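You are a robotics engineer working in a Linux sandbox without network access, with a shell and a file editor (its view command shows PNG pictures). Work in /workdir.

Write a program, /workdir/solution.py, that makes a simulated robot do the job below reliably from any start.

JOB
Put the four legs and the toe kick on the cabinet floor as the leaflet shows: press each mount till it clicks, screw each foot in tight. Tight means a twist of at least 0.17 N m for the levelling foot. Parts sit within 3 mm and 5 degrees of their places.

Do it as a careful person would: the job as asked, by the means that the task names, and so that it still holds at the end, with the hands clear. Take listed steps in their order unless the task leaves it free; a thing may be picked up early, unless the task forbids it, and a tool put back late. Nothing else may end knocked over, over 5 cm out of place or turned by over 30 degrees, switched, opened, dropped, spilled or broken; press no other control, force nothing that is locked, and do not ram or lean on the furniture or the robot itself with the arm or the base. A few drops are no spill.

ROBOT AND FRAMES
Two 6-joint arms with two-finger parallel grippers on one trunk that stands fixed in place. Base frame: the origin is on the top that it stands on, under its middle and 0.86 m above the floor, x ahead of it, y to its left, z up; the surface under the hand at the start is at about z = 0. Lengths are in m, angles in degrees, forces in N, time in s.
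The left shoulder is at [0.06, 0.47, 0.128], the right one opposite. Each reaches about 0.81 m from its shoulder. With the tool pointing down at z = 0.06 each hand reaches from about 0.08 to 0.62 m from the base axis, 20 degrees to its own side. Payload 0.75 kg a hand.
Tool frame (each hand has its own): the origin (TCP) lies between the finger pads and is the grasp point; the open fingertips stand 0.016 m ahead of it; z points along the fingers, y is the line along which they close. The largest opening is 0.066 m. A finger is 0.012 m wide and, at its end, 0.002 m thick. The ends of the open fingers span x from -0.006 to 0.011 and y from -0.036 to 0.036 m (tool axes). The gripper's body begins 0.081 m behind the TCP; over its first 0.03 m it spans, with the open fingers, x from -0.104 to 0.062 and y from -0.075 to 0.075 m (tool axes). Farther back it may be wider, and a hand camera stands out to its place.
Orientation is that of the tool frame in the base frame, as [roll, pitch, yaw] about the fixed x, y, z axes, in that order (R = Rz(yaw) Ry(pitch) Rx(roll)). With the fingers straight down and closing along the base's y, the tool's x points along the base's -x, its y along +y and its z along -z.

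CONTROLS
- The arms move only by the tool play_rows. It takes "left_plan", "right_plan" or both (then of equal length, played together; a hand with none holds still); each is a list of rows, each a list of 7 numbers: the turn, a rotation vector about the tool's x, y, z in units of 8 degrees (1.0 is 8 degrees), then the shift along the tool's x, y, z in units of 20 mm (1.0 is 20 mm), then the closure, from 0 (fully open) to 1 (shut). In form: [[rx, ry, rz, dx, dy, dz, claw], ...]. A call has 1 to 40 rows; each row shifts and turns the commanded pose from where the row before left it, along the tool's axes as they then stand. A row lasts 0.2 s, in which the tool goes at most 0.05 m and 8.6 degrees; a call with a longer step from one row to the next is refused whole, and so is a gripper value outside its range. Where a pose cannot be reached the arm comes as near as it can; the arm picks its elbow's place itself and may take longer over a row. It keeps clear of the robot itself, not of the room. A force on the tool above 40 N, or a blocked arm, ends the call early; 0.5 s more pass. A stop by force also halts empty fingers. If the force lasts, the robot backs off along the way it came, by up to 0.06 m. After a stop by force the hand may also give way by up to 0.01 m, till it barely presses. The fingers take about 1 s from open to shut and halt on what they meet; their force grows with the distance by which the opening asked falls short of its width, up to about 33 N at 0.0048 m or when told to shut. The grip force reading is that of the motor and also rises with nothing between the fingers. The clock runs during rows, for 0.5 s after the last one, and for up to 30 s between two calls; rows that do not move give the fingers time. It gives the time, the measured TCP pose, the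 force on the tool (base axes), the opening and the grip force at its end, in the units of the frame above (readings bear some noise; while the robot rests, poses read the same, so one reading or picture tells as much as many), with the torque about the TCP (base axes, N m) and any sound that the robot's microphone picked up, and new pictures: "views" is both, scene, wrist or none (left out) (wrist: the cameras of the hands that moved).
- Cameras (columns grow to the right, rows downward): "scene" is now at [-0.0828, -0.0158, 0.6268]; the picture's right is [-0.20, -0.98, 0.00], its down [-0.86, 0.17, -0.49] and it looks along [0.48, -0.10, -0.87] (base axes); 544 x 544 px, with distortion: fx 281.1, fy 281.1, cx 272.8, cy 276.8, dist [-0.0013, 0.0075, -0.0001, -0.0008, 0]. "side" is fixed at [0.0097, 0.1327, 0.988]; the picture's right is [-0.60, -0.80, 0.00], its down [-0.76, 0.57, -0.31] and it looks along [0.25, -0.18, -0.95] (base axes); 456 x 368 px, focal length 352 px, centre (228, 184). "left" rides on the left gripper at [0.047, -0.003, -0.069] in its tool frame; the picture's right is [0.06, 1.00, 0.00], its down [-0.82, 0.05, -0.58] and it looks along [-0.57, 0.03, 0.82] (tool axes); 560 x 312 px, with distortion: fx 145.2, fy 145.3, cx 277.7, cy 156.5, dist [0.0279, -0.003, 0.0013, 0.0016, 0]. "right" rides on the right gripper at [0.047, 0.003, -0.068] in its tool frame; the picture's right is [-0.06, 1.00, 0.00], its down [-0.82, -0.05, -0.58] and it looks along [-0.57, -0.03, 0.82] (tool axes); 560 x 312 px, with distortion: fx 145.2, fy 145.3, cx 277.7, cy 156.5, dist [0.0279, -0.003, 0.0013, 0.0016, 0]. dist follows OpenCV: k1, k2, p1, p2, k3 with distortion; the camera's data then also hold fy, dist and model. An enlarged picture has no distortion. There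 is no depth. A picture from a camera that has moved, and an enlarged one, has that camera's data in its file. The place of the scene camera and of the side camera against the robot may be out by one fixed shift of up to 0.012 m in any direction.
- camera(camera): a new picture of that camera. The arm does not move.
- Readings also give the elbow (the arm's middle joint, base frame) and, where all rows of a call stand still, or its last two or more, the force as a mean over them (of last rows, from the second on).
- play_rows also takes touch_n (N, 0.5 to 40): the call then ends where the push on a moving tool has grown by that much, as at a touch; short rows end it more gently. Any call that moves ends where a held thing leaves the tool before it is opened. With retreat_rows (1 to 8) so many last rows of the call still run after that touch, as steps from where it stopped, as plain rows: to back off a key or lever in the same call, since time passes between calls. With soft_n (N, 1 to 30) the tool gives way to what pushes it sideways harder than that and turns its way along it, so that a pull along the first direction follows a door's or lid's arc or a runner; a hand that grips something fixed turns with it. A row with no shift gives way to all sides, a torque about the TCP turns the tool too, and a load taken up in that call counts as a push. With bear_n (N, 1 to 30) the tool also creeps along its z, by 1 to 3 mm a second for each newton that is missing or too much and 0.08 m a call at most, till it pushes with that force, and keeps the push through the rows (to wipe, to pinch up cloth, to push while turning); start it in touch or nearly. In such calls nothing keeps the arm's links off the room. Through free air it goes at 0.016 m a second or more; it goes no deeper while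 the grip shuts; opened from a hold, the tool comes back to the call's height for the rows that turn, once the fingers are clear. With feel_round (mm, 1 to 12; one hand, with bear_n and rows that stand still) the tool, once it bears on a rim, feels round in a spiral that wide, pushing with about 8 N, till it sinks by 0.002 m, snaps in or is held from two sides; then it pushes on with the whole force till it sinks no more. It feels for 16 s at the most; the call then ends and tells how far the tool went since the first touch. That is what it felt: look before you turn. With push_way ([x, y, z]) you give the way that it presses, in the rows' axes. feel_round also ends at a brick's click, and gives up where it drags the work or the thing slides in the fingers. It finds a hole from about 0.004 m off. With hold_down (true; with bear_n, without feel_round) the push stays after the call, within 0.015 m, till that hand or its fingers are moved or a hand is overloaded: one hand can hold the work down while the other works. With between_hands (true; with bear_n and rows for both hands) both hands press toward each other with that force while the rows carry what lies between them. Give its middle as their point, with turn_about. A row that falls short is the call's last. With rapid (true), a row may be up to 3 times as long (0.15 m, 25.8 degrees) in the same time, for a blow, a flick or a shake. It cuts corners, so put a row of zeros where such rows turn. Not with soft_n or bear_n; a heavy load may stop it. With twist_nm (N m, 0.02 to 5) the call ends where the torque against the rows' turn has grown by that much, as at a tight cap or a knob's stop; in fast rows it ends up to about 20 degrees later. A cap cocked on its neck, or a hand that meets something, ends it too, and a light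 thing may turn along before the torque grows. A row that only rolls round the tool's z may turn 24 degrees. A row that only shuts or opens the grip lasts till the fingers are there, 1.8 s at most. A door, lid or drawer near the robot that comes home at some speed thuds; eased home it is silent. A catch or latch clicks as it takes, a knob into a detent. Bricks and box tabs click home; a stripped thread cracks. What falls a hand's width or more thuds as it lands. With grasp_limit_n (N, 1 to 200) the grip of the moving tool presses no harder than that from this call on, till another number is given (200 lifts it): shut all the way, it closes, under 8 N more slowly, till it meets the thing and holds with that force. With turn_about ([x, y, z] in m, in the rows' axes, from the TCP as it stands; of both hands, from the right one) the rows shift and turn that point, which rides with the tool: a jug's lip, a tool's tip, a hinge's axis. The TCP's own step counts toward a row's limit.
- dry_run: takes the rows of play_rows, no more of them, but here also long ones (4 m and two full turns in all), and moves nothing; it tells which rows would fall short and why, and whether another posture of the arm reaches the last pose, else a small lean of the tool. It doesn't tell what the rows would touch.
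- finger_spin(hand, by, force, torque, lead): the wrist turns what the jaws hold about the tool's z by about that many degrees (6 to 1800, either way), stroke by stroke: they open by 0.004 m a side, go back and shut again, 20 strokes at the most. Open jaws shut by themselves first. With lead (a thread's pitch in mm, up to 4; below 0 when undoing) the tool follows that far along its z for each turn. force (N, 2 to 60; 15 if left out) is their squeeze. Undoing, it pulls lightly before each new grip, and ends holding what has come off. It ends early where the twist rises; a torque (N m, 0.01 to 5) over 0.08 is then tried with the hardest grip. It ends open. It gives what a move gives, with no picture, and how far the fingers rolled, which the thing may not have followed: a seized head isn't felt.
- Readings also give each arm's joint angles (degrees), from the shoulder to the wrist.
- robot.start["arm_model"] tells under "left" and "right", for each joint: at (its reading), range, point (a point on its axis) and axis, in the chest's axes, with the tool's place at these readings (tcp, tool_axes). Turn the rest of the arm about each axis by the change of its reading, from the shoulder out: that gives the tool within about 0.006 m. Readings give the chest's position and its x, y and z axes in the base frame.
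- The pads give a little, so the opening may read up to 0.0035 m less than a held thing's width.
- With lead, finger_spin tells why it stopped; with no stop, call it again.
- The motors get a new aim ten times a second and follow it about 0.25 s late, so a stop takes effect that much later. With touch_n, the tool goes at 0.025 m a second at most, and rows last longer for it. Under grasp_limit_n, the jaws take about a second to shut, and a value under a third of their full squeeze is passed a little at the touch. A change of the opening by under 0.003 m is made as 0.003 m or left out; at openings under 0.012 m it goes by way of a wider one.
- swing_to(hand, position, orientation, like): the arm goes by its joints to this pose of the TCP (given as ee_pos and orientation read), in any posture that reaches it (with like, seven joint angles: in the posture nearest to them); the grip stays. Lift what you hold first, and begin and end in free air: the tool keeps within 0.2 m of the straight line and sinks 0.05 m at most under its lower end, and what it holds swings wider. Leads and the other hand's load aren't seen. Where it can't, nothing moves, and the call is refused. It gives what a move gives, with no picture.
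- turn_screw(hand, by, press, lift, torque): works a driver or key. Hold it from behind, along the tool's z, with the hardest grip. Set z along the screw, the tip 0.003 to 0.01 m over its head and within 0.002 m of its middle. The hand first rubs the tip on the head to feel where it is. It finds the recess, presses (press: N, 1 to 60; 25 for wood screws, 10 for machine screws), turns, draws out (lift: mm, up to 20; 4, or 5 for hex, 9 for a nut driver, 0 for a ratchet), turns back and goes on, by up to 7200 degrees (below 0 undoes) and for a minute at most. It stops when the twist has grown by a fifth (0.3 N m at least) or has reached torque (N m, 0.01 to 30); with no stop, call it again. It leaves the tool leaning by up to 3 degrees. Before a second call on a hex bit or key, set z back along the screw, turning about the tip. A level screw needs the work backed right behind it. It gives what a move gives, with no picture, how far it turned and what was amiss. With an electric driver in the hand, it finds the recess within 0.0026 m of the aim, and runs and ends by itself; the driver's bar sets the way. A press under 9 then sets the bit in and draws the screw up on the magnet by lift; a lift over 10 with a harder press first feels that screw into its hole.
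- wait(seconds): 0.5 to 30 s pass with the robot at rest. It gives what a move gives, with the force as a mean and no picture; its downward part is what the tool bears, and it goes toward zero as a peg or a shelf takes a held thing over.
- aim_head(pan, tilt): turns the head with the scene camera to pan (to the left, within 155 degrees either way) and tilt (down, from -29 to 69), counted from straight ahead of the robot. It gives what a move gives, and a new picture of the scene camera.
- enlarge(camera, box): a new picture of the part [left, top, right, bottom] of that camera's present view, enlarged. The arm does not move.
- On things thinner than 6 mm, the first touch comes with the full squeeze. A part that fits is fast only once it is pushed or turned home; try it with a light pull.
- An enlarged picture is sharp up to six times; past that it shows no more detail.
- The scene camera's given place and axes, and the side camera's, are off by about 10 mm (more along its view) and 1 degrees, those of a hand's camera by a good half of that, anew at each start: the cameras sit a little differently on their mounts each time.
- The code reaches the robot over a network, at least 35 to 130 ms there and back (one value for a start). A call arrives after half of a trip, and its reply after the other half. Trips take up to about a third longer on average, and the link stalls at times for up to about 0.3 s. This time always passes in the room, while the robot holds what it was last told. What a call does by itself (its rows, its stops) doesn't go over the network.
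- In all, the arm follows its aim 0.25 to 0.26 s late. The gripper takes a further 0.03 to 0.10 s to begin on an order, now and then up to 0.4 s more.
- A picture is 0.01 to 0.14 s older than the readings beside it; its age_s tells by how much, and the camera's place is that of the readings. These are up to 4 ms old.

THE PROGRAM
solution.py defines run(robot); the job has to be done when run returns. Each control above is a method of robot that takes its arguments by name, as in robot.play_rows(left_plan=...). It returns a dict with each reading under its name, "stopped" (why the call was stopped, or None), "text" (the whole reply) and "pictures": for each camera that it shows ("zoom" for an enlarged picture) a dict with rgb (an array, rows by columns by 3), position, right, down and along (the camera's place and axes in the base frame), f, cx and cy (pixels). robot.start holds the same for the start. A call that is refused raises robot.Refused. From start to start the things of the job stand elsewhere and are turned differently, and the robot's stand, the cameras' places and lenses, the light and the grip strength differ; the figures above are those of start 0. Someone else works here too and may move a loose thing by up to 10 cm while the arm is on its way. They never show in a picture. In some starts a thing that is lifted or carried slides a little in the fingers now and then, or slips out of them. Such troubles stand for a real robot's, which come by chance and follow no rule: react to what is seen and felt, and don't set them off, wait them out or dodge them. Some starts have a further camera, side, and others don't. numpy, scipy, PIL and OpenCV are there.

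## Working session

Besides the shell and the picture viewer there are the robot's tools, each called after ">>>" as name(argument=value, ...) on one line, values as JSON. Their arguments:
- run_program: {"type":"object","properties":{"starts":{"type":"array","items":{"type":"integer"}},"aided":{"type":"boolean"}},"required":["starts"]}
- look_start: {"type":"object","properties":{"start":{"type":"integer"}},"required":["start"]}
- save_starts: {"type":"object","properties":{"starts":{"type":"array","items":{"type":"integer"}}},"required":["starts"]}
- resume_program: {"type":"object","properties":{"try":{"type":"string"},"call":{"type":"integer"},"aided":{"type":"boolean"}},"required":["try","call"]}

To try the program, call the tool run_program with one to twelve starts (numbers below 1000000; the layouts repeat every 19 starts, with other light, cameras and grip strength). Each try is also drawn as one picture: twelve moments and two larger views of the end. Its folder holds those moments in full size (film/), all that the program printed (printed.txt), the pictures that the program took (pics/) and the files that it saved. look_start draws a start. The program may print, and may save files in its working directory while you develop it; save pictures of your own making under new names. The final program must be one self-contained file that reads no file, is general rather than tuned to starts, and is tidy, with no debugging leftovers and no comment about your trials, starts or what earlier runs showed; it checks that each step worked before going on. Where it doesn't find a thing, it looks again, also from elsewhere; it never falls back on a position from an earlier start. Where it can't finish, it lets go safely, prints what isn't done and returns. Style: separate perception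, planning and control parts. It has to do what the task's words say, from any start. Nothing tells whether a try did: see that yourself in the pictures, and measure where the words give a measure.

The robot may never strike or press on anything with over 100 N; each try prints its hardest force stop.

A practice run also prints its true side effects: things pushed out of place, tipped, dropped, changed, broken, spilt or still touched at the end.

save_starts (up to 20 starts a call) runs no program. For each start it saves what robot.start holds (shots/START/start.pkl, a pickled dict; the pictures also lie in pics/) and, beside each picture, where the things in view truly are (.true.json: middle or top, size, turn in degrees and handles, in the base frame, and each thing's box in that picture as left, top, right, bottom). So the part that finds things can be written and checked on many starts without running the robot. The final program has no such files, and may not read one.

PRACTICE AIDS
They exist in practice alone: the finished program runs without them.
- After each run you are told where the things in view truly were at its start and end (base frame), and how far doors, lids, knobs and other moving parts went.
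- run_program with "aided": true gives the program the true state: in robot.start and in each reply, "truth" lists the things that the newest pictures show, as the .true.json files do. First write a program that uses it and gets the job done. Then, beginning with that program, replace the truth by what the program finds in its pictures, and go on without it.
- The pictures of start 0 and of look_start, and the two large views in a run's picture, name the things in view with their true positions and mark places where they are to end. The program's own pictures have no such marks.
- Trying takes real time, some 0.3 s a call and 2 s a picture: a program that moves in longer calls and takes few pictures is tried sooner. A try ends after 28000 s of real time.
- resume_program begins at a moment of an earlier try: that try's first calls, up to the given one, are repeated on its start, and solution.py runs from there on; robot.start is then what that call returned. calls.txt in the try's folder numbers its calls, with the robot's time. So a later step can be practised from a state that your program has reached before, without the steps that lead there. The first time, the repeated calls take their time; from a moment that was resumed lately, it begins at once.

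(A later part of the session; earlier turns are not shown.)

```bash
cd /workdir && ls && wc -l src/*
```

```text
__pycache__
a1.txt
a2.txt
all8.sh
build.py
cal1.py
cal1.txt
cal2.py
cal3.py
cal4.py
cal_0.pkl
cal_11.pkl
cal_4.pkl
core.py
dev.py
devrun.py
e1.py
e2.py
ed.py
final.py
footlog.py
ghosts.pkl
lay
lay_old
lg.sh
lib.py
locs.py
look1.py
look2.py
looseset.pkl
lst.py
mkset.py
mont.py
mos.pkl
ovs.py
pics
pp.py
presslog.py
runs
servo.pkl
shots
solution.py
solution_dev.py
src
src_028
src_029
src_031
src_032
src_033
src_034
srv.py
srv2.py
srv3.py
st_cal11.pkl
st_f1.pkl
st_f2.pkl
st_h0.pkl
st_h1.pkl
st_k0.pkl
st_m1.pkl
st_m2.pkl
st_t1.pkl
start0
survey.py
t1.py
t10.py
t11.py
t12.py
t13.py
t14.py
t15.py
t16.py
t2.py
t20.py
t21.py
t22.py
t23.py
t24.py
t25.py
t3.py
t4.py
t5.py
t6.py
t7.py
t8.py
t9.py
tr.py
v1.py
v2.py
v3.py
v4.py
view
vis.py
   123 src/10_geometry.py
   307 src/20_shapes.py
    77 src/30_kinematics.py
   182 src/40_edges.py
   254 src/50_finding.py
   302 src/55_eyes.py
   383 src/60_planning.py
   230 src/70_arm.py
   421 src/80_job.py
  2279 total
```

```bash
cd /workdir && cat src/80_job*
```

```text
# ----------------------------------------------------------------------------
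# Control: the steps of the job
# ----------------------------------------------------------------------------

TIGHT, PITCH = 0.22, 0.003
# The hardest push while the fingers hold a part, and how deep it has to be in before they let go.
PRESSES = {MOUNT: (27, 0.003), TUBE: (27, 0.004), KICK: (10, 0.012), FOOT: (9, 0.006)}


class Job:
    """Fits the parts in the leaflet's order and checks each step."""

    def __init__(self, robot):
        self.failures = Trouble, robot.Refused
        self.arms = {side: Arm(robot, side) for side in SIDES}
        self.table = Table()
        self.eyes = Eyes(robot, self.table)
        self.planner = Planner(self.table, self.arms)
        self.calibrated = set()
        self.attempt = Move()
        self.fumbles = 0

    def run(self):
        self.work()
        self.leave()
        for shape in FITTINGS:
            left = len(set(self.table.seats(shape)) - self.table.home)
            print(f'{shape.name}: ' + (f'{left} not fitted' if left else 'done'))

    def work(self):
        """Takes step after step. The table is looked over for each kind of part, after each trouble and at the end."""
        looked_for, most = [], 0
        for _ in range(120):
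            shape, self.attempt = self.table.due(), Move()
            try:
                if looked_for != [shape]:
                    self.take_stock(shape)
                    looked_for = [shape]
                elif shape is None:
                    return
                else:
                    self.next_step(shape)
            except self.failures as trouble:
                print(f'Trouble: {trouble}.')
                looked_for, self.fumbles = [], self.fumbles + 1
                self.planner.failed.append(self.attempt)
                self.back_off()
            if len(self.table.home) > most:
                most, self.planner.failed = len(self.table.home), []
            if len(self.planner.failed) > 10:
                return

    def next_step(self, shape):
        table = self.table
        free = [seat for seat in table.seats(shape) if seat not in table.placed]
        unfinished = [seat for seat in table.seats(shape) if seat in table.placed and seat not in table.home]
        track = self.planner.panel_track() if shape is MOUNT else []
        if track:
            free = [seat for seat in free if self.planner.margins(table.mouths(seat)).min() > 0]
        if table.held:
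            side, held = next(iter(table.held.items()))
            self.deliver(self.arms[side], free if held.shape is shape and self.fumbles < 3 else [])
        elif unfinished:
            (self.screw_in if shape is FOOT else self.press_home)(unfinished[0])
        elif track and table.home and (not free or len(table.home) > 1):
            blocking = [body for body in table.loose if body.shape is not KICK and clearance(body.points, track) < 0]
            if blocking:
                self.pick(blocking[:1], [])
            else:
                self.shift_panel()
        else:
            self.pick([body for body in table.loose if body.shape is shape], free)

    def take_stock(self, shape):
        """Looks the table over, and with the hand cameras too if a part that is needed next is missing."""
        for arm in self.arms.values():
            self.park(arm)
        self.eyes.survey()
        for arm in self.arms.values():
            if arm.side not in self.calibrated:
                self.calibrate(arm)
        for arm in self.arms.values():
            for pose in self.planner.table_views(arm.side):
                counted = *self.table.loose, *self.table.held.values(), *self.table.placed
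                if shape and sum(thing.shape is shape for thing in counted) < FITTINGS[shape].count:
                    self.go(arm, pose)
                    self.eyes.survey_from(arm)

    def calibrate(self, arm):
        """Finds how the arm and its camera truly stand, from looks at the panel."""
        looks = []
        for joints in list(self.planner.panel_views(arm.side)):
            self.take_posture(arm, joints)
            looks.append((arm.joints, self.eyes.panel_pictures(arm)))
        if not self.eyes.calibrate(arm, looks):
            raise Trouble(f'the {arm.side} arm could not be calibrated')
        self.calibrated.add(arm.side)

    def park(self, arm):
        joints = self.planner.parked(arm.side)
        if abs(joints - arm.joints).max() > rad(5):
            self.sweep(arm, joints)

    def take_posture(self, arm, joints):
        for other in self.arms.values():
            if other is not arm:
                self.park(other)
        self.sweep(arm, joints)

    def sweep(self, arm, joints):
        arrived = joints is not None and arm.sweep(joints, self.planner.bump(arm.side, joints))
        self.check_hold(arm)
        if not arrived:
            raise Trouble(f'the {arm.side} arm did not get where it should')

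    def go(self, arm, pose):
        self.take_posture(arm, arm.model.joints(pose))

    def withdraw(self, arm, way):
        """Moves the tool straight by the offset, or by as much of it as the arm can reach."""
        for share in (1, 0.75, 0.5, 0.3):
            pose = shifted(arm.pose, share * way)
            if arm.model.joints(pose) is not None:
                arm.line(pose)
                return

    def check_hold(self, arm):
        held = self.table.held.get(arm.side)
        if held and not arm.holds(held.shape):
            del self.table.held[arm.side]
            raise Trouble(f'the {held.shape.name} is not in the fingers')

    def close_in(self, arm, pose, way=0.035):
        """Brings the open hand to a pose along its fingers."""
        if not arm.approach(pose, -way * pose[:3, 2], 3, arm.accuracy):
            raise Trouble('the hand met something on its way')

    def let_go(self, arm, opening):
        arm.relax()
        arm.grip(opening)
        self.table.held.pop(arm.side, None)
        self.withdraw(arm, -0.055 * arm.pose[:3, 2])

    def choose(self, bodies, seats):
        """Chooses one of the bodies and a grasp that suits the seats, and measures it from there."""
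        if not bodies:
            raise Trouble('a part cannot be found')
        move, last = self.planner.pick(bodies, seats), Move()
        body = move.aim[0] if move.cost < np.inf else bodies[self.fumbles % len(bodies)]
        if body.shape is not KICK and (move.cost == np.inf or tilt_of(body.pose) > 13 or self.table.misses(body)):
            view = self.attempt = self.planner.end_view(body)
            if view.cost == np.inf:
                self.table.dismiss(body)
            self.go(self.arms[view.side], view.pose)
            self.eyes.inspect(self.arms[view.side], body)
            move = self.planner.pick([body], seats)
        for _ in range(5):
            if self.table.adopt(body):
                raise Trouble(f'the {body.shape.name} is in a seat already')
            if move.cost == np.inf:
                break
            self.attempt = move
            if move.side == last.side and norm(difference(move.pose, last.pose) / np.repeat([0.025, 0.8], 3)) < 1:
                return move
            arm, last = self.arms[move.side], move
            arm.set_opening(move.opening)
            self.go(arm, self.planner.hover(arm.side, move.pose, move.opening))
            self.eyes.look_at_loose(arm, body)
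            move = self.planner.pick([body], seats)
        raise Trouble(f'no grasp of the {body.shape.name} was found')

    def pick(self, bodies, seats):
        move = self.choose(bodies, seats)
        arm, (body, held) = self.arms[move.side], move.aim
        arm.set_opening(move.opening)
        self.go(arm, backed(move.pose, 0.035))
        before = body.place
        self.eyes.look_at_loose(arm, body)
        if norm(body.place - before) > 0.006:
            raise Trouble(f'the {body.shape.name} has moved')
        self.close_in(arm, shifted(move.pose, body.place - before))
        arm.grip(0)
        if not arm.holds(body.shape):
            arm.grip(move.opening)
            raise Trouble(f'the fingers missed the {body.shape.name}')
        body.pose = arm.pose @ held.pose
        if not self.work_loose(arm, body):
            arm.relax()
            arm.grip(move.opening)
            raise Trouble(f'the {body.shape.name} sticks')
        self.table.loose.remove(body)
        self.table.held[arm.side], self.fumbles = held, 0
        self.withdraw(arm, 0.045 * UP)
        self.check_hold(arm)
        self.eyes.look_in_hand(arm)

    def work_loose(self, arm, body):
        """Lifts a gripped part a little; tells whether it came. If it sticks, it is twisted to and fro under a light pull.

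        One that leans in its holder is set upright first."""
        start = arm.pose
        if 2 < tilt_of(body.pose) < 13:
            stem = apply(body.pose, -0.008 * UP)
            start = frame(aligning(body.axis, UP), stem + 0.002 * UP) @ shifted(start, -stem)
            arm.line(start)
        arm.line(raised(start, 0.015))
        if arm.push_force > -11:
            return True
        for turn in (0.5, *(-1, 1) * 6):
            arm.relax()
            arm.push(17 * UP)
            arm.follow(self.planner.swivel(arm.side, body, turn * (4 if body.shape is KICK else 90)))
            if arm.pose[2, 3] > start[2, 3] + 0.024 or not arm.holds(body.shape):
                arm.relax()
                return True
        return False

    def deliver(self, arm, seats):
        self.check_hold(arm)
        move = self.attempt = self.planner.put(arm.side, seats)
        if move.cost == np.inf:
            raise Trouble(f'there is no way to put the {self.table.held[arm.side].shape.name} down')
        (self.set_down if move.aim is None else self.insert)(arm, move)

    def set_down(self, arm, move):
        held = self.table.held[arm.side]
        rest = move.pose @ held.pose
        self.go(arm, raised(move.pose, 0.045))
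        self.eyes.look_in_hand(arm)
        pose = self.tool_pose(arm, rest)
        if not arm.approach(raised(pose, 0.004), 0.04 * UP, 3, 0.003):
            raise Trouble('the hand met something on its way')
        arm.press(pose, 5)
        self.table.loose.append(held.moved(arm.pose))
        self.let_go(arm, move.opening)

    def tool_pose(self, arm, target):
        """The tool's pose that brings the held part to the target, a round part with the least turn."""
        held = self.table.held[arm.side]
        now = arm.pose @ held.pose
        turn = target[:3, :3] if held.shape is KICK else aligning(now[:3, 2], target[:3, 2]) @ now[:3, :3]
        return frame(turn, target[:3, 3]) @ inverse(held.pose)

    def line_up(self, arm, seat, pose):
        """Measures the held part and its seat, and brings it just over the mouth; returns the tool's pose at home."""
        table, travel = self.table, FITTINGS[seat.shape].travel
        self.go(arm, self.planner.lookout(arm.side, pose, seat))
        seen = [self.eyes.look_at_panel(arm, table.mouths(seat) if seat.shape is MOUNT else ())]
        seen += [self.eyes.look_at_placed(arm, below) for below in table.supports(seat)]
        if not (any(seen) if seat.shape is KICK or self.fumbles else seen[-1]):
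            raise Trouble(f'the seat of the {seat.shape.name} cannot be made out')
        if not self.eyes.look_in_hand(arm):
            raise Trouble(f'the {seat.shape.name} cannot be made out in the hand')
        self.go(arm, raised(self.tool_pose(arm, table.target(seat)), travel + 0.016))
        self.eyes.look_in_hand(arm)
        pose = self.tool_pose(arm, table.target(seat))
        arm.approach(raised(pose, travel + 0.004), 0.012 * UP, 2, 0.0006)
        self.check_hold(arm)
        return pose

    def insert(self, arm, move):
        """Puts the held part into its seat and pushes it down."""
        table, seat, pose = self.table, move.aim, move.pose
        shape, travel, (force, depth) = seat.shape, FITTINGS[seat.shape].travel, PRESSES[seat.shape]
        for again in range(3):
            pose, target = self.line_up(arm, seat, pose), table.target(seat)
            arm.heard = ''
            if shape is KICK or again:
                arm.wriggle(raised(pose, travel - (0.006 if shape is KICK else 0.003)))
            arm.press(pose, force, lambda: 'snap' in arm.heard, target[:3, 3] if shape is TUBE else None)
            arm.relax()
            self.eyes.look_in_hand(arm)
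            placed = arm.pose @ table.held[arm.side].pose
            if placed[2, 3] - target[2, 3] < travel - depth or not arm.holds(shape):
                break
            self.withdraw(arm, (travel + 0.015) * UP)
        else:
            raise Trouble(f'the {shape.name} would not go in')
        table.placed[seat] = inverse(table.panel.pose) @ placed
        self.let_go(arm, move.opening)
        self.check_seat(arm, seat)
        if table.standing_out(seat) < 0.0018 and shape is not FOOT and (shape is not MOUNT or 'snap' in arm.heard):
            table.home.add(seat)

    def check_seat(self, arm, seat):
        self.eyes.look_at_panel(arm)
        if not self.eyes.look_at_placed(arm, seat):
            self.table.unseen[seat] += 1
            raise Trouble(f'the {seat.shape.name} is not in its seat')
        del self.table.unseen[seat]

    def press_home(self, seat):
        """Presses a placed part down with the shut fingers."""
        top = grasp(seat.shape, 0)[:3, 3] * [1, 1, 0] + (seat.shape.half + FINGERTIP + 0.004) * UP
        move = self.attempt = self.planner.from_above(seat, frame(None, top), 0)
        if move.cost == np.inf:
            raise Trouble(f'no arm can press on the {seat.shape.name}')
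        arm = self.arms[move.side]
        arm.set_opening(0.04)
        self.go(arm, self.planner.hover(arm.side, move.pose, 0.04))
        self.check_seat(arm, seat)
        place = apply(self.table.part(seat).pose, top)
        pose = frame(move.pose[:3, :3], place - 0.0025 * move.pose[:3, 0])
        arm.grip(0)
        self.go(arm, backed(pose, 0.02))
        self.close_in(arm, pose, 0.02)
        arm.heard = ''
        arm.press(raised(pose, -0.025 - self.table.standing_out(seat)), 15 if seat.shape is KICK else 30,
                  lambda: 'snap' in arm.heard, place if seat.shape is TUBE else None)
        arm.relax()
        self.withdraw(arm, 0.06 * UP)
        arm.grip(0.04)
        self.check_seat(arm, seat)
        if self.table.standing_out(seat) > 0.0022:
            raise Trouble(f'the {seat.shape.name} does not go down')
        self.table.home.add(seat)

    def screw_in(self, seat):
        """Turns a foot, stroke by stroke, until it is down and has twice withstood the twist.

        A push down, and at the end a little sideways, keeps the tube from turning along."""
        table = self.table
        side, first, stroke = self.planner.stroke(seat)
        arm = self.arms[side]
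        arm.set_opening(FULL_GAP)
        self.go(arm, self.planner.hover(side, self.planner.on_foot(side, seat, first), FULL_GAP))
        self.check_seat(arm, seat)
        if table.lean(seat) > 2.5:
            self.straighten(arm, seat, first)
        self.reach_foot(arm, seat, first)
        sideways = self.planner.firm_way(side, seat)
        stops, stalls = 0, 0
        while stops < 2:
            height = table.standing_out(seat)
            last = height < 0.0032 or stalls > 0
            turn = min(stroke, 45 if stops else max(0, height) / PITCH * 360 + 100)
            arm.grip(0)
            if not arm.holds(FOOT) or stalls > 8:
                arm.grip(FULL_GAP)
                raise Trouble('the foot does not get tight')
            arm.push(last * min(5 + 1.3 * stalls, 9) * sideways - (22 if last else 16) * UP)
            stopped = not arm.roll(turn, 11 if last else 20, twist_nm=TIGHT)
            arm.relax()
            arm.grip(FULL_GAP)
            arm.roll(deg(first - arm.joints[5]))
            if not self.eyes.look_at_placed(arm, seat):
                raise Trouble('the foot is not in its seat')
            stops = stops + 1 if stopped and table.standing_out(seat) < 0.0015 else 0
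            stalls += not stops and height - table.standing_out(seat) < 0.5 * PITCH * turn / 360
            if stops < 2:
                arm.settle(self.planner.on_foot(side, seat, first), UP, 0.001, 3)
        self.withdraw(arm, 0.05 * UP)
        self.check_seat(arm, seat)
        for _ in range(2):
            if table.lean(seat) > 1.4:
                self.straighten(arm, seat, first)
        if table.lean(seat) > 2:
            raise Trouble('the leg leans')
        table.home.add(seat)

    def reach_foot(self, arm, seat, roll):
        pose = self.planner.on_foot(arm.side, seat, roll)
        self.go(arm, backed(pose, 0.025))
        self.close_in(arm, pose, 0.025)

    def straighten(self, arm, seat, roll):
        """Takes a leaning leg by its foot, sets it upright and presses it down with a little turn."""
        self.reach_foot(arm, seat, roll)
        arm.grip(0)
        arm.settle(shifted(arm.pose, 0.07 * (UP - self.table.part(seat).axis)), UP, 0.0007)
        arm.push(-22 * UP)
        arm.roll(30, 11, twist_nm=TIGHT)
        self.let_go(arm, FULL_GAP)
        self.check_seat(arm, seat)

    def shift_panel(self):
        """Drags the panel by a mount that is home."""
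        shift = self.planner.panel_shift()
        moves = [self.planner.from_above(seat, grasp(MOUNT, 0), FITTINGS[MOUNT].width)._replace(aim=seat)
                 for seat in self.table.home]
        move = cheapest(move._replace(cost=move.cost + self.planner.strain(move.side, shifted(move.pose, shift)))
                        for move in moves if move.side)
        if move.cost == np.inf:
            raise Trouble('no arm can shift the cabinet floor')
        arm = self.arms[move.side]
        arm.set_opening(move.opening)
        self.go(arm, self.planner.hover(arm.side, move.pose, move.opening))
        self.check_seat(arm, move.aim)
        pose = frame(move.pose[:3, :3], self.table.part(move.aim).place + grasp(MOUNT, 0)[:3, 3])
        self.go(arm, backed(pose, 0.035))
        self.close_in(arm, pose)
        arm.grip(0)
        for share in (0.25, 0.5, 0.75, 1, 1) if arm.holds(MOUNT) else ():
            if not arm.line(shifted(pose, share * shift), 0.005):
                break
        self.table.panel.pose = shifted(self.table.panel.pose, (arm.pose[:3, 3] - pose[:3, 3]) * [1, 1, 0])
        self.let_go(arm, move.opening)
        self.take_stock(MOUNT)

    def back_off(self):
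        """Gets the hands clear after a trouble."""
        for arm in self.arms.values():
            with suppress(Trouble):
                self.check_hold(arm)
            if arm.pose[2, 3] < 0.2:
                arm.relax()
                self.withdraw(arm, 0.05 * (UP if arm.side in self.table.held else -arm.pose[:3, 2]))

    def leave(self):
        """Sets down what the hands still hold and takes them clear."""
        for arm in self.arms.values():
            try:
                if arm.side in self.table.held:
                    self.deliver(arm, [])
                self.park(arm)
            except self.failures as trouble:
                print(f'The {arm.side} hand is not clear: {trouble}.')


def run(robot):
    Job(robot).run()
```

```bash
cd /workdir && cat src/10_* src/20_*
```

```text
"""Fits four legs and the toe kick to the cabinet floor, as the leaflet shows."""
from collections import Counter, namedtuple
from contextlib import suppress

import cv2
import numpy as np
from scipy.optimize import least_squares
from scipy.spatial.transform import Rotation

# ----------------------------------------------------------------------------
# Geometry
# ----------------------------------------------------------------------------

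rad, deg, norm = np.radians, np.degrees, np.linalg.norm
UP = np.array([0.0, 0.0, 1.0])


def rot(vector):
    return Rotation.from_rotvec(vector).as_matrix()


def rotvec(matrix):
    return Rotation.from_matrix(matrix[:3, :3]).as_rotvec()


def rot_y(angle):
    c, s = np.cos(angle), np.sin(angle)
    return np.array([[c, 0, s], [0, 1, 0], [-s, 0, c]])


def rot_z(angle):
    c, s = np.cos(angle), np.sin(angle)
    return np.array([[c, -s, 0], [s, c, 0], [0, 0, 1]])


def frame(rotation=None, place=(0, 0, 0)):
    pose = np.eye(4)
    pose[:3, 3] = place
    if rotation is not None:
        pose[:3, :3] = rotation
    return pose


FLIP = frame(rot_y(np.pi))


def inverse(pose):
    return frame(pose[:3, :3].T, -pose[:3, :3].T @ pose[:3, 3])


def apply(pose, points):
    return np.asarray(points) @ pose[:3, :3].T + pose[:3, 3]


def unit(vector):
    return vector / (norm(vector, axis=-1, keepdims=True) + 1e-12)


def shifted(pose, offset):
    return frame(pose[:3, :3], pose[:3, 3] + offset)


def raised(pose, height):
    return shifted(pose, height * UP)


def backed(pose, way):
    """The pose drawn back along its own z."""
    return shifted(pose, -way * pose[:3, 2])


def twisted(pose, twist):
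    """The pose shifted by twist[:3] and turned about its own origin by twist[3:]."""
    return frame(rot(twist[3:]) @ pose[:3, :3], pose[:3, 3] + twist[:3])


def difference(pose, other):
    """The twist that takes other to pose."""
    return np.r_[pose[:3, 3] - other[:3, 3], rotvec(pose[:3, :3] @ other[:3, :3].T)]


def aligning(axis, target):
    """The smallest rotation that takes one direction into another."""
    normal = np.cross(axis, target)
    if norm(normal) < 1e-9:
        normal = np.cross(axis, [1.0, 0.3, 0.0]) * 1e-9
    return rot(normal / norm(normal) * np.arctan2(norm(np.cross(axis, target)), axis @ target))


def angle_between(a, b):
    return deg(np.arccos(np.clip(unit(a) @ unit(b), -1, 1)))


def tilt_of(pose):
    return angle_between(pose[:3, 2], UP)


def yaw_of(pose):
    return np.arctan2(pose[1, 0], pose[0, 0])


def uprighted(pose):
    return frame(aligning(pose[:3, 2], UP) @ pose[:3, :3], pose[:3, 3])


def levelled(pose, z):
    return frame(rot_z(yaw_of(pose)), [*pose[:2, 3], z])


def circle(radius, z, count, centre=(0, 0), start=0.0, end=2 * np.pi):
    """Points and tangents of a level circle or arc."""
    a = start + (np.arange(count) + 0.5) * (end - start) / count
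    points = np.c_[centre[0] + radius * np.cos(a), centre[1] + radius * np.sin(a), np.full(count, z)]
    return points, np.c_[-np.sin(a), np.cos(a), np.zeros(count)]


def segment(a, b, count):
    """Points and tangents of a straight line."""
    a, b = np.array(a, float), np.array(b, float)
    share = (np.arange(count) + 0.5) / count
    return a + share[:, None] * (b - a), np.tile(unit(b - a), (count, 1))


# ----------------------------------------------------------------------------
# Shapes of the things
# ----------------------------------------------------------------------------

MAT_Z, PANEL_Z = 0.014, 0.032
WHITE, BLUE, MAT, WOOD, DARK, GREY, PALE, BLACK = range(8)


class Ring:
    """A cylinder about the z axis, hollow where bore is not zero."""

    def __init__(self, radius, low, high, bore=0.0, centre=(0, 0)):
        self.radius, self.low, self.high, self.bore = radius, low, high, bore
        self.centre = np.array(centre, float)

    def distance(self, points):
        radial = norm(points[..., :2] - self.centre, axis=-1)
        side = np.maximum(radial - self.radius, self.bore - radial if self.bore else -1)
        end = np.maximum(points[..., 2] - self.high, self.low - points[..., 2])
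        return np.hypot(np.maximum(side, 0), np.maximum(end, 0)) + np.minimum(np.maximum(side, end), 0)

    def hides(self, points, eye, skin=0.0002):
        way, flat = eye - points, points[:, :2] - self.centre
        rise = np.where(abs(way[:, 2]) < 1e-9, 1e-9, way[:, 2])
        ends = (np.array([[self.low + skin], [self.high - skin]]) - points[:, 2]) / rise
        first, last = np.maximum(ends.min(0), 0), np.minimum(ends.max(0), 1)
        nearest = -(flat * way[:, :2]).sum(1) / ((way[:, :2] ** 2).sum(1) + 1e-12)
        radial = [norm(flat + t[:, None] * way[:, :2], axis=1)
                  for t in (np.clip(nearest, first, last), first, last)]
        return ((first < last) & (radial[0] < self.radius - skin)
                & (np.maximum(radial[1], radial[2]) > self.bore + skin))


class Block:
    """A convex solid: the points p with normals @ p <= limits."""

    def __init__(self, normals, limits):
        size = norm(np.array(normals, float), axis=1)
        self.normals, self.limits = np.array(normals) / size[:, None], np.array(limits) / size

    @classmethod
    def box(cls, low, high):
        return cls(np.r_[np.eye(3), -np.eye(3)], np.r_[high, -np.array(low)])

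    def distance(self, points):
        return (points @ self.normals.T - self.limits).max(-1)

    def hides(self, points, eye, skin=0.0002):
        rate = (eye - points) @ self.normals.T
        rate = np.where(abs(rate) < 1e-9, 1e-9, rate)
        crossing = (self.limits - skin - points @ self.normals.T) / rate
        return np.where(rate < 0, crossing, 0).max(1).clip(0) < np.where(rate > 0, crossing, 1).min(1).clip(None, 1)


class Shape:
    """A solid made of pieces, with lines that show as edges and coloured spots on its skin."""

    def __init__(self, name, pieces, lines=(), skin=None):
        self.name, self.pieces, self.lines, self.skin = name, pieces, list(lines), skin or {}
        self.points = np.concatenate([line[0] for line in self.lines] + list(self.skin.values()) + [np.empty((0, 3))])
        self.radius = norm(self.points, axis=1).max() if skin else np.inf

    def distance(self, points):
        return np.min([piece.distance(points) for piece in self.pieces], 0)

    def hides(self, points, eye):
        return np.any([piece.hides(points, eye) for piece in self.pieces], 0)

    def contours(self, eye):
        """Further lines that depend on where the eye is."""
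        return []

    def edges(self, eye):
        lines = self.lines + self.contours(eye)
        points, tangents = (np.concatenate([line[k] for line in lines]) for k in (0, 1))
        signs = np.concatenate([np.full(len(line[0]), line[2] if len(line) > 2 else 0) for line in lines])
        seen = ~self.hides(points, eye)
        return points[seen], tangents[seen], signs[seen]

    def spots(self, eye):
        """The spots of the skin that the eye sees, and their colours."""
        points = np.concatenate(list(self.skin.values()))
        colours = np.concatenate([np.full(len(spots), colour) for colour, spots in self.skin.items()])
        seen = ~self.hides(points, eye)
        return points[seen], colours[seen]

    def sketch(self, pose, eye):
        """An equivalent pose, and the edges and spots that show from afar."""
        eye = apply(inverse(pose), eye)
        return pose, self.edges(eye), self.spots(eye)


class Body:
    """A shape at a pose."""

    def __init__(self, shape, pose):
        self.shape, self.pose = shape, pose

    @property
    def place(self):
        return self.pose[:3, 3]

    @property
    def axis(self):
        return self.pose[:3, 2]

    @property
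    def points(self):
        return apply(self.pose, self.shape.points)

    def same(self, other):
        return self.shape is other.shape and norm(self.place - other.place) < 0.001

    def moved(self, motion):
        return Body(self.shape, motion @ self.pose)

    def distance(self, points):
        return self.shape.distance(apply(inverse(self.pose), points))

    def hides(self, points, eye):
        back = inverse(self.pose)
        return self.shape.hides(apply(back, points), apply(back, eye))


def hidden(points, eye, bodies):
    return np.any([body.hides(points, eye) for body in bodies] + [np.zeros(len(points), bool)], 0)


def outline(half_x, half_y, z, count, centre=(0, 0)):
    """The four sides of a level rectangle, anticlockwise from the one at +y."""
    corners = np.c_[centre + np.array([[1, 1], [-1, 1], [-1, -1], [1, -1]]) * [half_x, half_y], np.full(4, z)]
    return [segment(a, b, count) for a, b in zip(corners, np.roll(corners, -1, 0))]


def rings(*sizes):
    """Points on level circles, given as radius and height."""
    return np.concatenate([circle(r, z, int(4 + 500 * r), start=100 * z, end=100 * z + 2 * np.pi)[0] for r, z in sizes])


def lattice(xs, ys, zs):
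    return np.stack(np.meshgrid(xs, ys, zs, indexing='ij'), -1).reshape(-1, 3)


class Panel(Shape):
    """The cabinet floor: origin in the middle of its top, y toward the blue stripe."""

    HALF = np.array([0.14, 0.12])
    STRIPE = (0.094, 0.110)
    HOLES = np.array([[0.1, 0.045, 0], [-0.1, 0.045, 0], [0.1, -0.08, 0], [-0.1, -0.08, 0]])

    def __init__(self):
        lines = [(*segment([0.135, self.STRIPE[1], 0], [-0.135, self.STRIPE[1], 0], 30), 1),
                 (*segment([-0.135, self.STRIPE[0], 0], [0.135, self.STRIPE[0], 0], 30), 1)]
        lines += [(*circle(0.008, 0, 20, hole[:2]), 1) for hole in self.HOLES]
        super().__init__('panel', [Block.box([*-self.HALF, -0.018], [*self.HALF, 0])], lines)
        self.sides = outline(*self.HALF, 0, 40)

    def contours(self, eye):
        """The outline. A long side that faces the eye is as white as the top, a short one is shaded."""
        lines = []
        for k, (points, tangents) in enumerate(self.sides):
            facing = (eye - points[0]) @ np.cross(tangents[0], UP) > 0
            lines += [(points, tangents, -1)] * bool(k % 2 or not facing)
            lines += [(points - 0.0175 * UP, tangents, -1)] * bool(facing)
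        return lines

    def plan(self, x, y):
        """What speaks for each colour at these places of the panel's plane."""
        beyond = np.maximum(abs(x) - self.HALF[0], abs(y) - self.HALF[1])
        stripe = (beyond < 0) & (y > self.STRIPE[0]) & (y < self.STRIPE[1])
        return {WHITE: 1.0 * (beyond < 0) - stripe - (beyond > 0) * (beyond < 0.03), BLUE: 3.0 * stripe}


class Board(Shape):
    """The kit board: origin in the middle of its mat, x toward the leaflet."""

    HALF = np.array([0.17, 0.3])
    RIM = 0.006
    HOLDERS = ((-0.132, 0.197, 0.012), (-0.078, 0.258, 0.012), (0.084, 0.197, 0.022), (0.138, 0.258, 0.022))

    def __init__(self):
        x, y = self.HALF
        pieces = [Block.box([-x, -y, -MAT_Z], [x, y, 0])]
        lines = [(*side, 1) for side in outline(x - 0.003, y - self.RIM, 0, 50)]
        for side in (-1, 1):
            middle = side * (y - self.RIM / 2)
            pieces.append(Block.box([-x, middle - self.RIM / 2, 0], [x, middle + self.RIM / 2, 0.022]))
            for along, across, height in self.HOLDERS:
                place = np.array([along, side * across, 0])
                pieces.append(Block.box(place - [0.017, 0.017, 0], place + [0.017, 0.017, height]))
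                lines += outline(0.017, 0.017, height, 5, place[:2])
        super().__init__('board', pieces, lines)

    def plan(self, x, y):
        beyond = np.maximum(abs(x) - self.HALF[0], abs(y) - self.HALF[1])
        return {MAT: 1.0 * (beyond < 0) - (beyond > 0) * (beyond < 0.03), WOOD: -0.5 * (beyond < -0.01)}


class Kick(Shape):
    """The toe kick: origin at half height between the clips' middles, y toward its board."""

    FACE, BACK, half = 0.031, 0.043, 0.04
    CLIP = (0.0025, 0.0165)

    def __init__(self):
        face, back, top = self.FACE, self.BACK, self.half
        pieces, lines, dark = [Block.box([-0.14, face, -top], [0.14, back, top])], [], []
        for y in (face, back):
            lines += [segment([-0.138, y, z], [0.138, y, z], 36) for z in (-top, top)]
            lines += [segment([x, y, -0.038], [x, y, 0.038], 10) for x in (-0.14, 0.14)]
        lines += [segment([x, face, top], [x, back, top], 4) for x in (-0.14, 0.14)]
        for x in (-0.1, 0.1):
            pieces += [Ring(0.0192, *self.CLIP, 0.0156, (x, 0)),
                       Block.box([x - 0.007, 0.018, self.CLIP[0]], [x + 0.007, face, self.CLIP[1]]),
                       Block.box([x - 0.018, face - 0.0035, -0.002], [x + 0.018, face, 0.021])]
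            lines += [circle(r, z, 20, (x, 0), -0.7, np.pi + 0.7) for r in (0.0156, 0.0192) for z in self.CLIP]
            lines += [segment([x - 0.016, y, z], [x + 0.016, y, z], 8) for y, z in ((face, 0.021), (face - 0.0035, -0.002))]
            lines += [segment([x + u, face - 0.002, 0], [x + u, face - 0.002, 0.019], 6) for u in (-0.018, 0.018)]
            dark.append(lattice(x + np.array([-0.012, 0, 0.012]), [face - 0.0035], [0.004, 0.018]))
        pale = np.r_[lattice([-0.13, -0.06, 0, 0.06, 0.13], [face, back], [-0.025, 0.01, 0.032]),
                     lattice([-0.11, -0.09, 0.09, 0.11], [back], [0, 0.008, 0.016])]
        white = lattice(np.linspace(-0.13, 0.13, 9), [(face + back) / 2], [top])
        super().__init__('toe kick', pieces, lines, {DARK: np.concatenate(dark), PALE: pale, WHITE: white})


class Turned(Shape):
    """A round part, with its origin in its middle and z up as it is to be fitted."""

    def __init__(self, name, pieces, rims, skin, marks=()):
        super().__init__(name, pieces, [circle(r, z, int(12 + 1600 * r)) for r, z in rims] + list(marks), skin)
        self.half = max(piece.high for piece in pieces)
        self.sketches = [(self.edges(eye), self.spots(eye))
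                         for eye in (0.7 * rot_y(a)[:, 2] for a in rad(np.arange(0, 181, 5)))]

    def sketch(self, pose, eye):
        eye = apply(inverse(pose), eye)
        return pose @ frame(rot_z(np.arctan2(eye[1], eye[0]))), *self.sketches[round(angle_between(eye, UP) / 5)]

    def contours(self, eye):
        lines, facing, away = [], np.arctan2(eye[1], eye[0]), norm(eye[:2])
        for piece in self.pieces:
            if away > 1.05 * piece.radius:
                for turn in (-1, 1):
                    a = facing + turn * np.arccos(piece.radius / away)
                    x, y = piece.radius * np.cos(a), piece.radius * np.sin(a)
                    count = int(2 + 400 * (piece.high - piece.low))
                    lines.append(segment([x, y, piece.low + 0.001], [x, y, piece.high - 0.001], count))
        return lines


PANEL, BOARD, KICK = Panel(), Board(), Kick()
MOUNT = Turned('mount',
               [Ring(0.0075, -0.0195, -0.009), Ring(0.028, -0.0088, -0.0038), Ring(0.02, -0.0038, 0.0188, 0.0151)],
               [(0.0075, -0.0195), (0.028, -0.0088), (0.028, -0.0038), (0.02, 0.0188), (0.0151, 0.0173)],
               {GREY: rings((0.024, -0.0038), (0.024, -0.0088), (0.014, -0.0088), (0.02, 0.002), (0.02, 0.012),
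                            (0.0175, 0.0188), (0.0075, -0.014))})
TUBE = Turned('tube', [Ring(0.0148, -0.0393, 0.038), Ring(0.0148, 0.036, 0.0393, 0.0101)],
              [(0.0148, -0.0393), (0.0148, 0.0393)],
              {DARK: rings(*((0.0148, z) for z in np.linspace(-0.032, 0.032, 6)), (0.004, 0.039), (0.004, -0.039))},
              [(*circle(0.01, 0.039, 56), 1)])
FOOT = Turned('foot', [Ring(0.009, -0.016, 0.002), Ring(0.0252, 0.002, 0.0147)],
              [(0.009, -0.016), (0.0252, 0.002), (0.0252, 0.0147), (0.0211, 0.016)],
              {DARK: rings((0.0252, 0.007), (0.0252, 0.011), (0.02, 0.002), (0.013, 0.002), (0.009, -0.006)),
               GREY: rings((0.017, 0.016), (0.009, 0.016))})
NEIGHBOURS = Shape('leaflet and door beside the board',
                   [Block([[-1, 0, 0.727], [0, 1, 0], [0, -1, 0], [0, 0, 1], [1, 0, 0]],
                          [-0.207, 0.25, 0.24, 0.255, 0.42]),
                    Block.box([-0.16, 0.358, -MAT_Z], [0.14, 0.83, 0.005])])
ROOM = Shape('table and mast', [Block([UP], [0]), Ring(0.045, 0, 0.02, centre=(0.03, 0)),
                                Ring(0.022, 0, 0.15, centre=(0.02, 0)), Ring(0.035, 0.15, 0.7, centre=(-0.01, 0))])

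# How many there are, the width where they are gripped, the height of their origin over the panel
# when they are home, how far above that they enter, and the tilts in which they can be set down.
Fitting = namedtuple('Fitting', 'count width seat travel rests')
FITTINGS = {MOUNT: Fitting(4, 0.04, 0.009, 0.0105, (0, 27, 110)),
            TUBE: Fitting(4, 0.0296, 0.0462, 0.021, (0, 90)),
            KICK: Fitting(1, 0.012, 0.04, 0.043, (0,)),
            FOOT: Fitting(4, 0.0504, 0.082, 0.0195, (0, 50, 85))}
# The gripper's widest opening, and how far its fingertips and the middles of its pads lie ahead of the tool's origin.
FULL_GAP, FINGERTIP, PAD = 0.066, 0.016, 0.011


def hand_points(gap):
    """Points on the skin of the gripper, in its tool frame."""
    points = []
    for back in (0, 0.008, 0.017, 0.028, 0.042, 0.06, 0.08):
        half, inner, outer = min(0.006 + 0.36 * back, 0.028), 0.075 * back, min(0.002 + 0.42 * back, 0.03)
        across = gap / 2 + np.array([inner, outer])
        points.append(lattice(0.0025 + np.array([-half, 0, half]), np.r_[across, -across], [FINGERTIP - back]))
    points.append(lattice([-0.035, 0, 0.035], np.linspace(-0.075, 0.075, 7), [-0.081, -0.111]))
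    points.append(lattice([0.035, 0.062], [-0.02, 0, 0.02], [-0.066, -0.092]))
    points += [lattice([x], [-0.022, 0, 0.022], [z]) for x, z in
               ((-0.104, -0.094), (-0.082, -0.103), (-0.06, -0.11), (-0.113, -0.117), (-0.073, -0.136))]
    points += [circle(0.04, z, 8)[0] for z in (-0.14, -0.185, -0.23)]
    return np.concatenate(points)


def gripper(gap):
    """The gripper as something that blocks the view."""
    limits = [0.017, -gap / 2 - 0.0002, gap / 2 + 0.01, 0.0153, 0.0103, 0.06]
    fingers = [Block([[0, 0, 1], [0, -s, -0.075], [0, s, 0.42], [1, 0, 0.36], [-1, 0, 0.36], [0, 0, -1]], limits)
               for s in (1, -1)]
    return Shape('gripper', fingers + [Block.box([-0.035, -0.075, -0.115], [0.035, 0.075, -0.081]),
                                       Block.box([-0.11, -0.022, -0.135], [-0.035, 0.022, -0.094]),
                                       Ring(0.04, -0.24, -0.115)])
```

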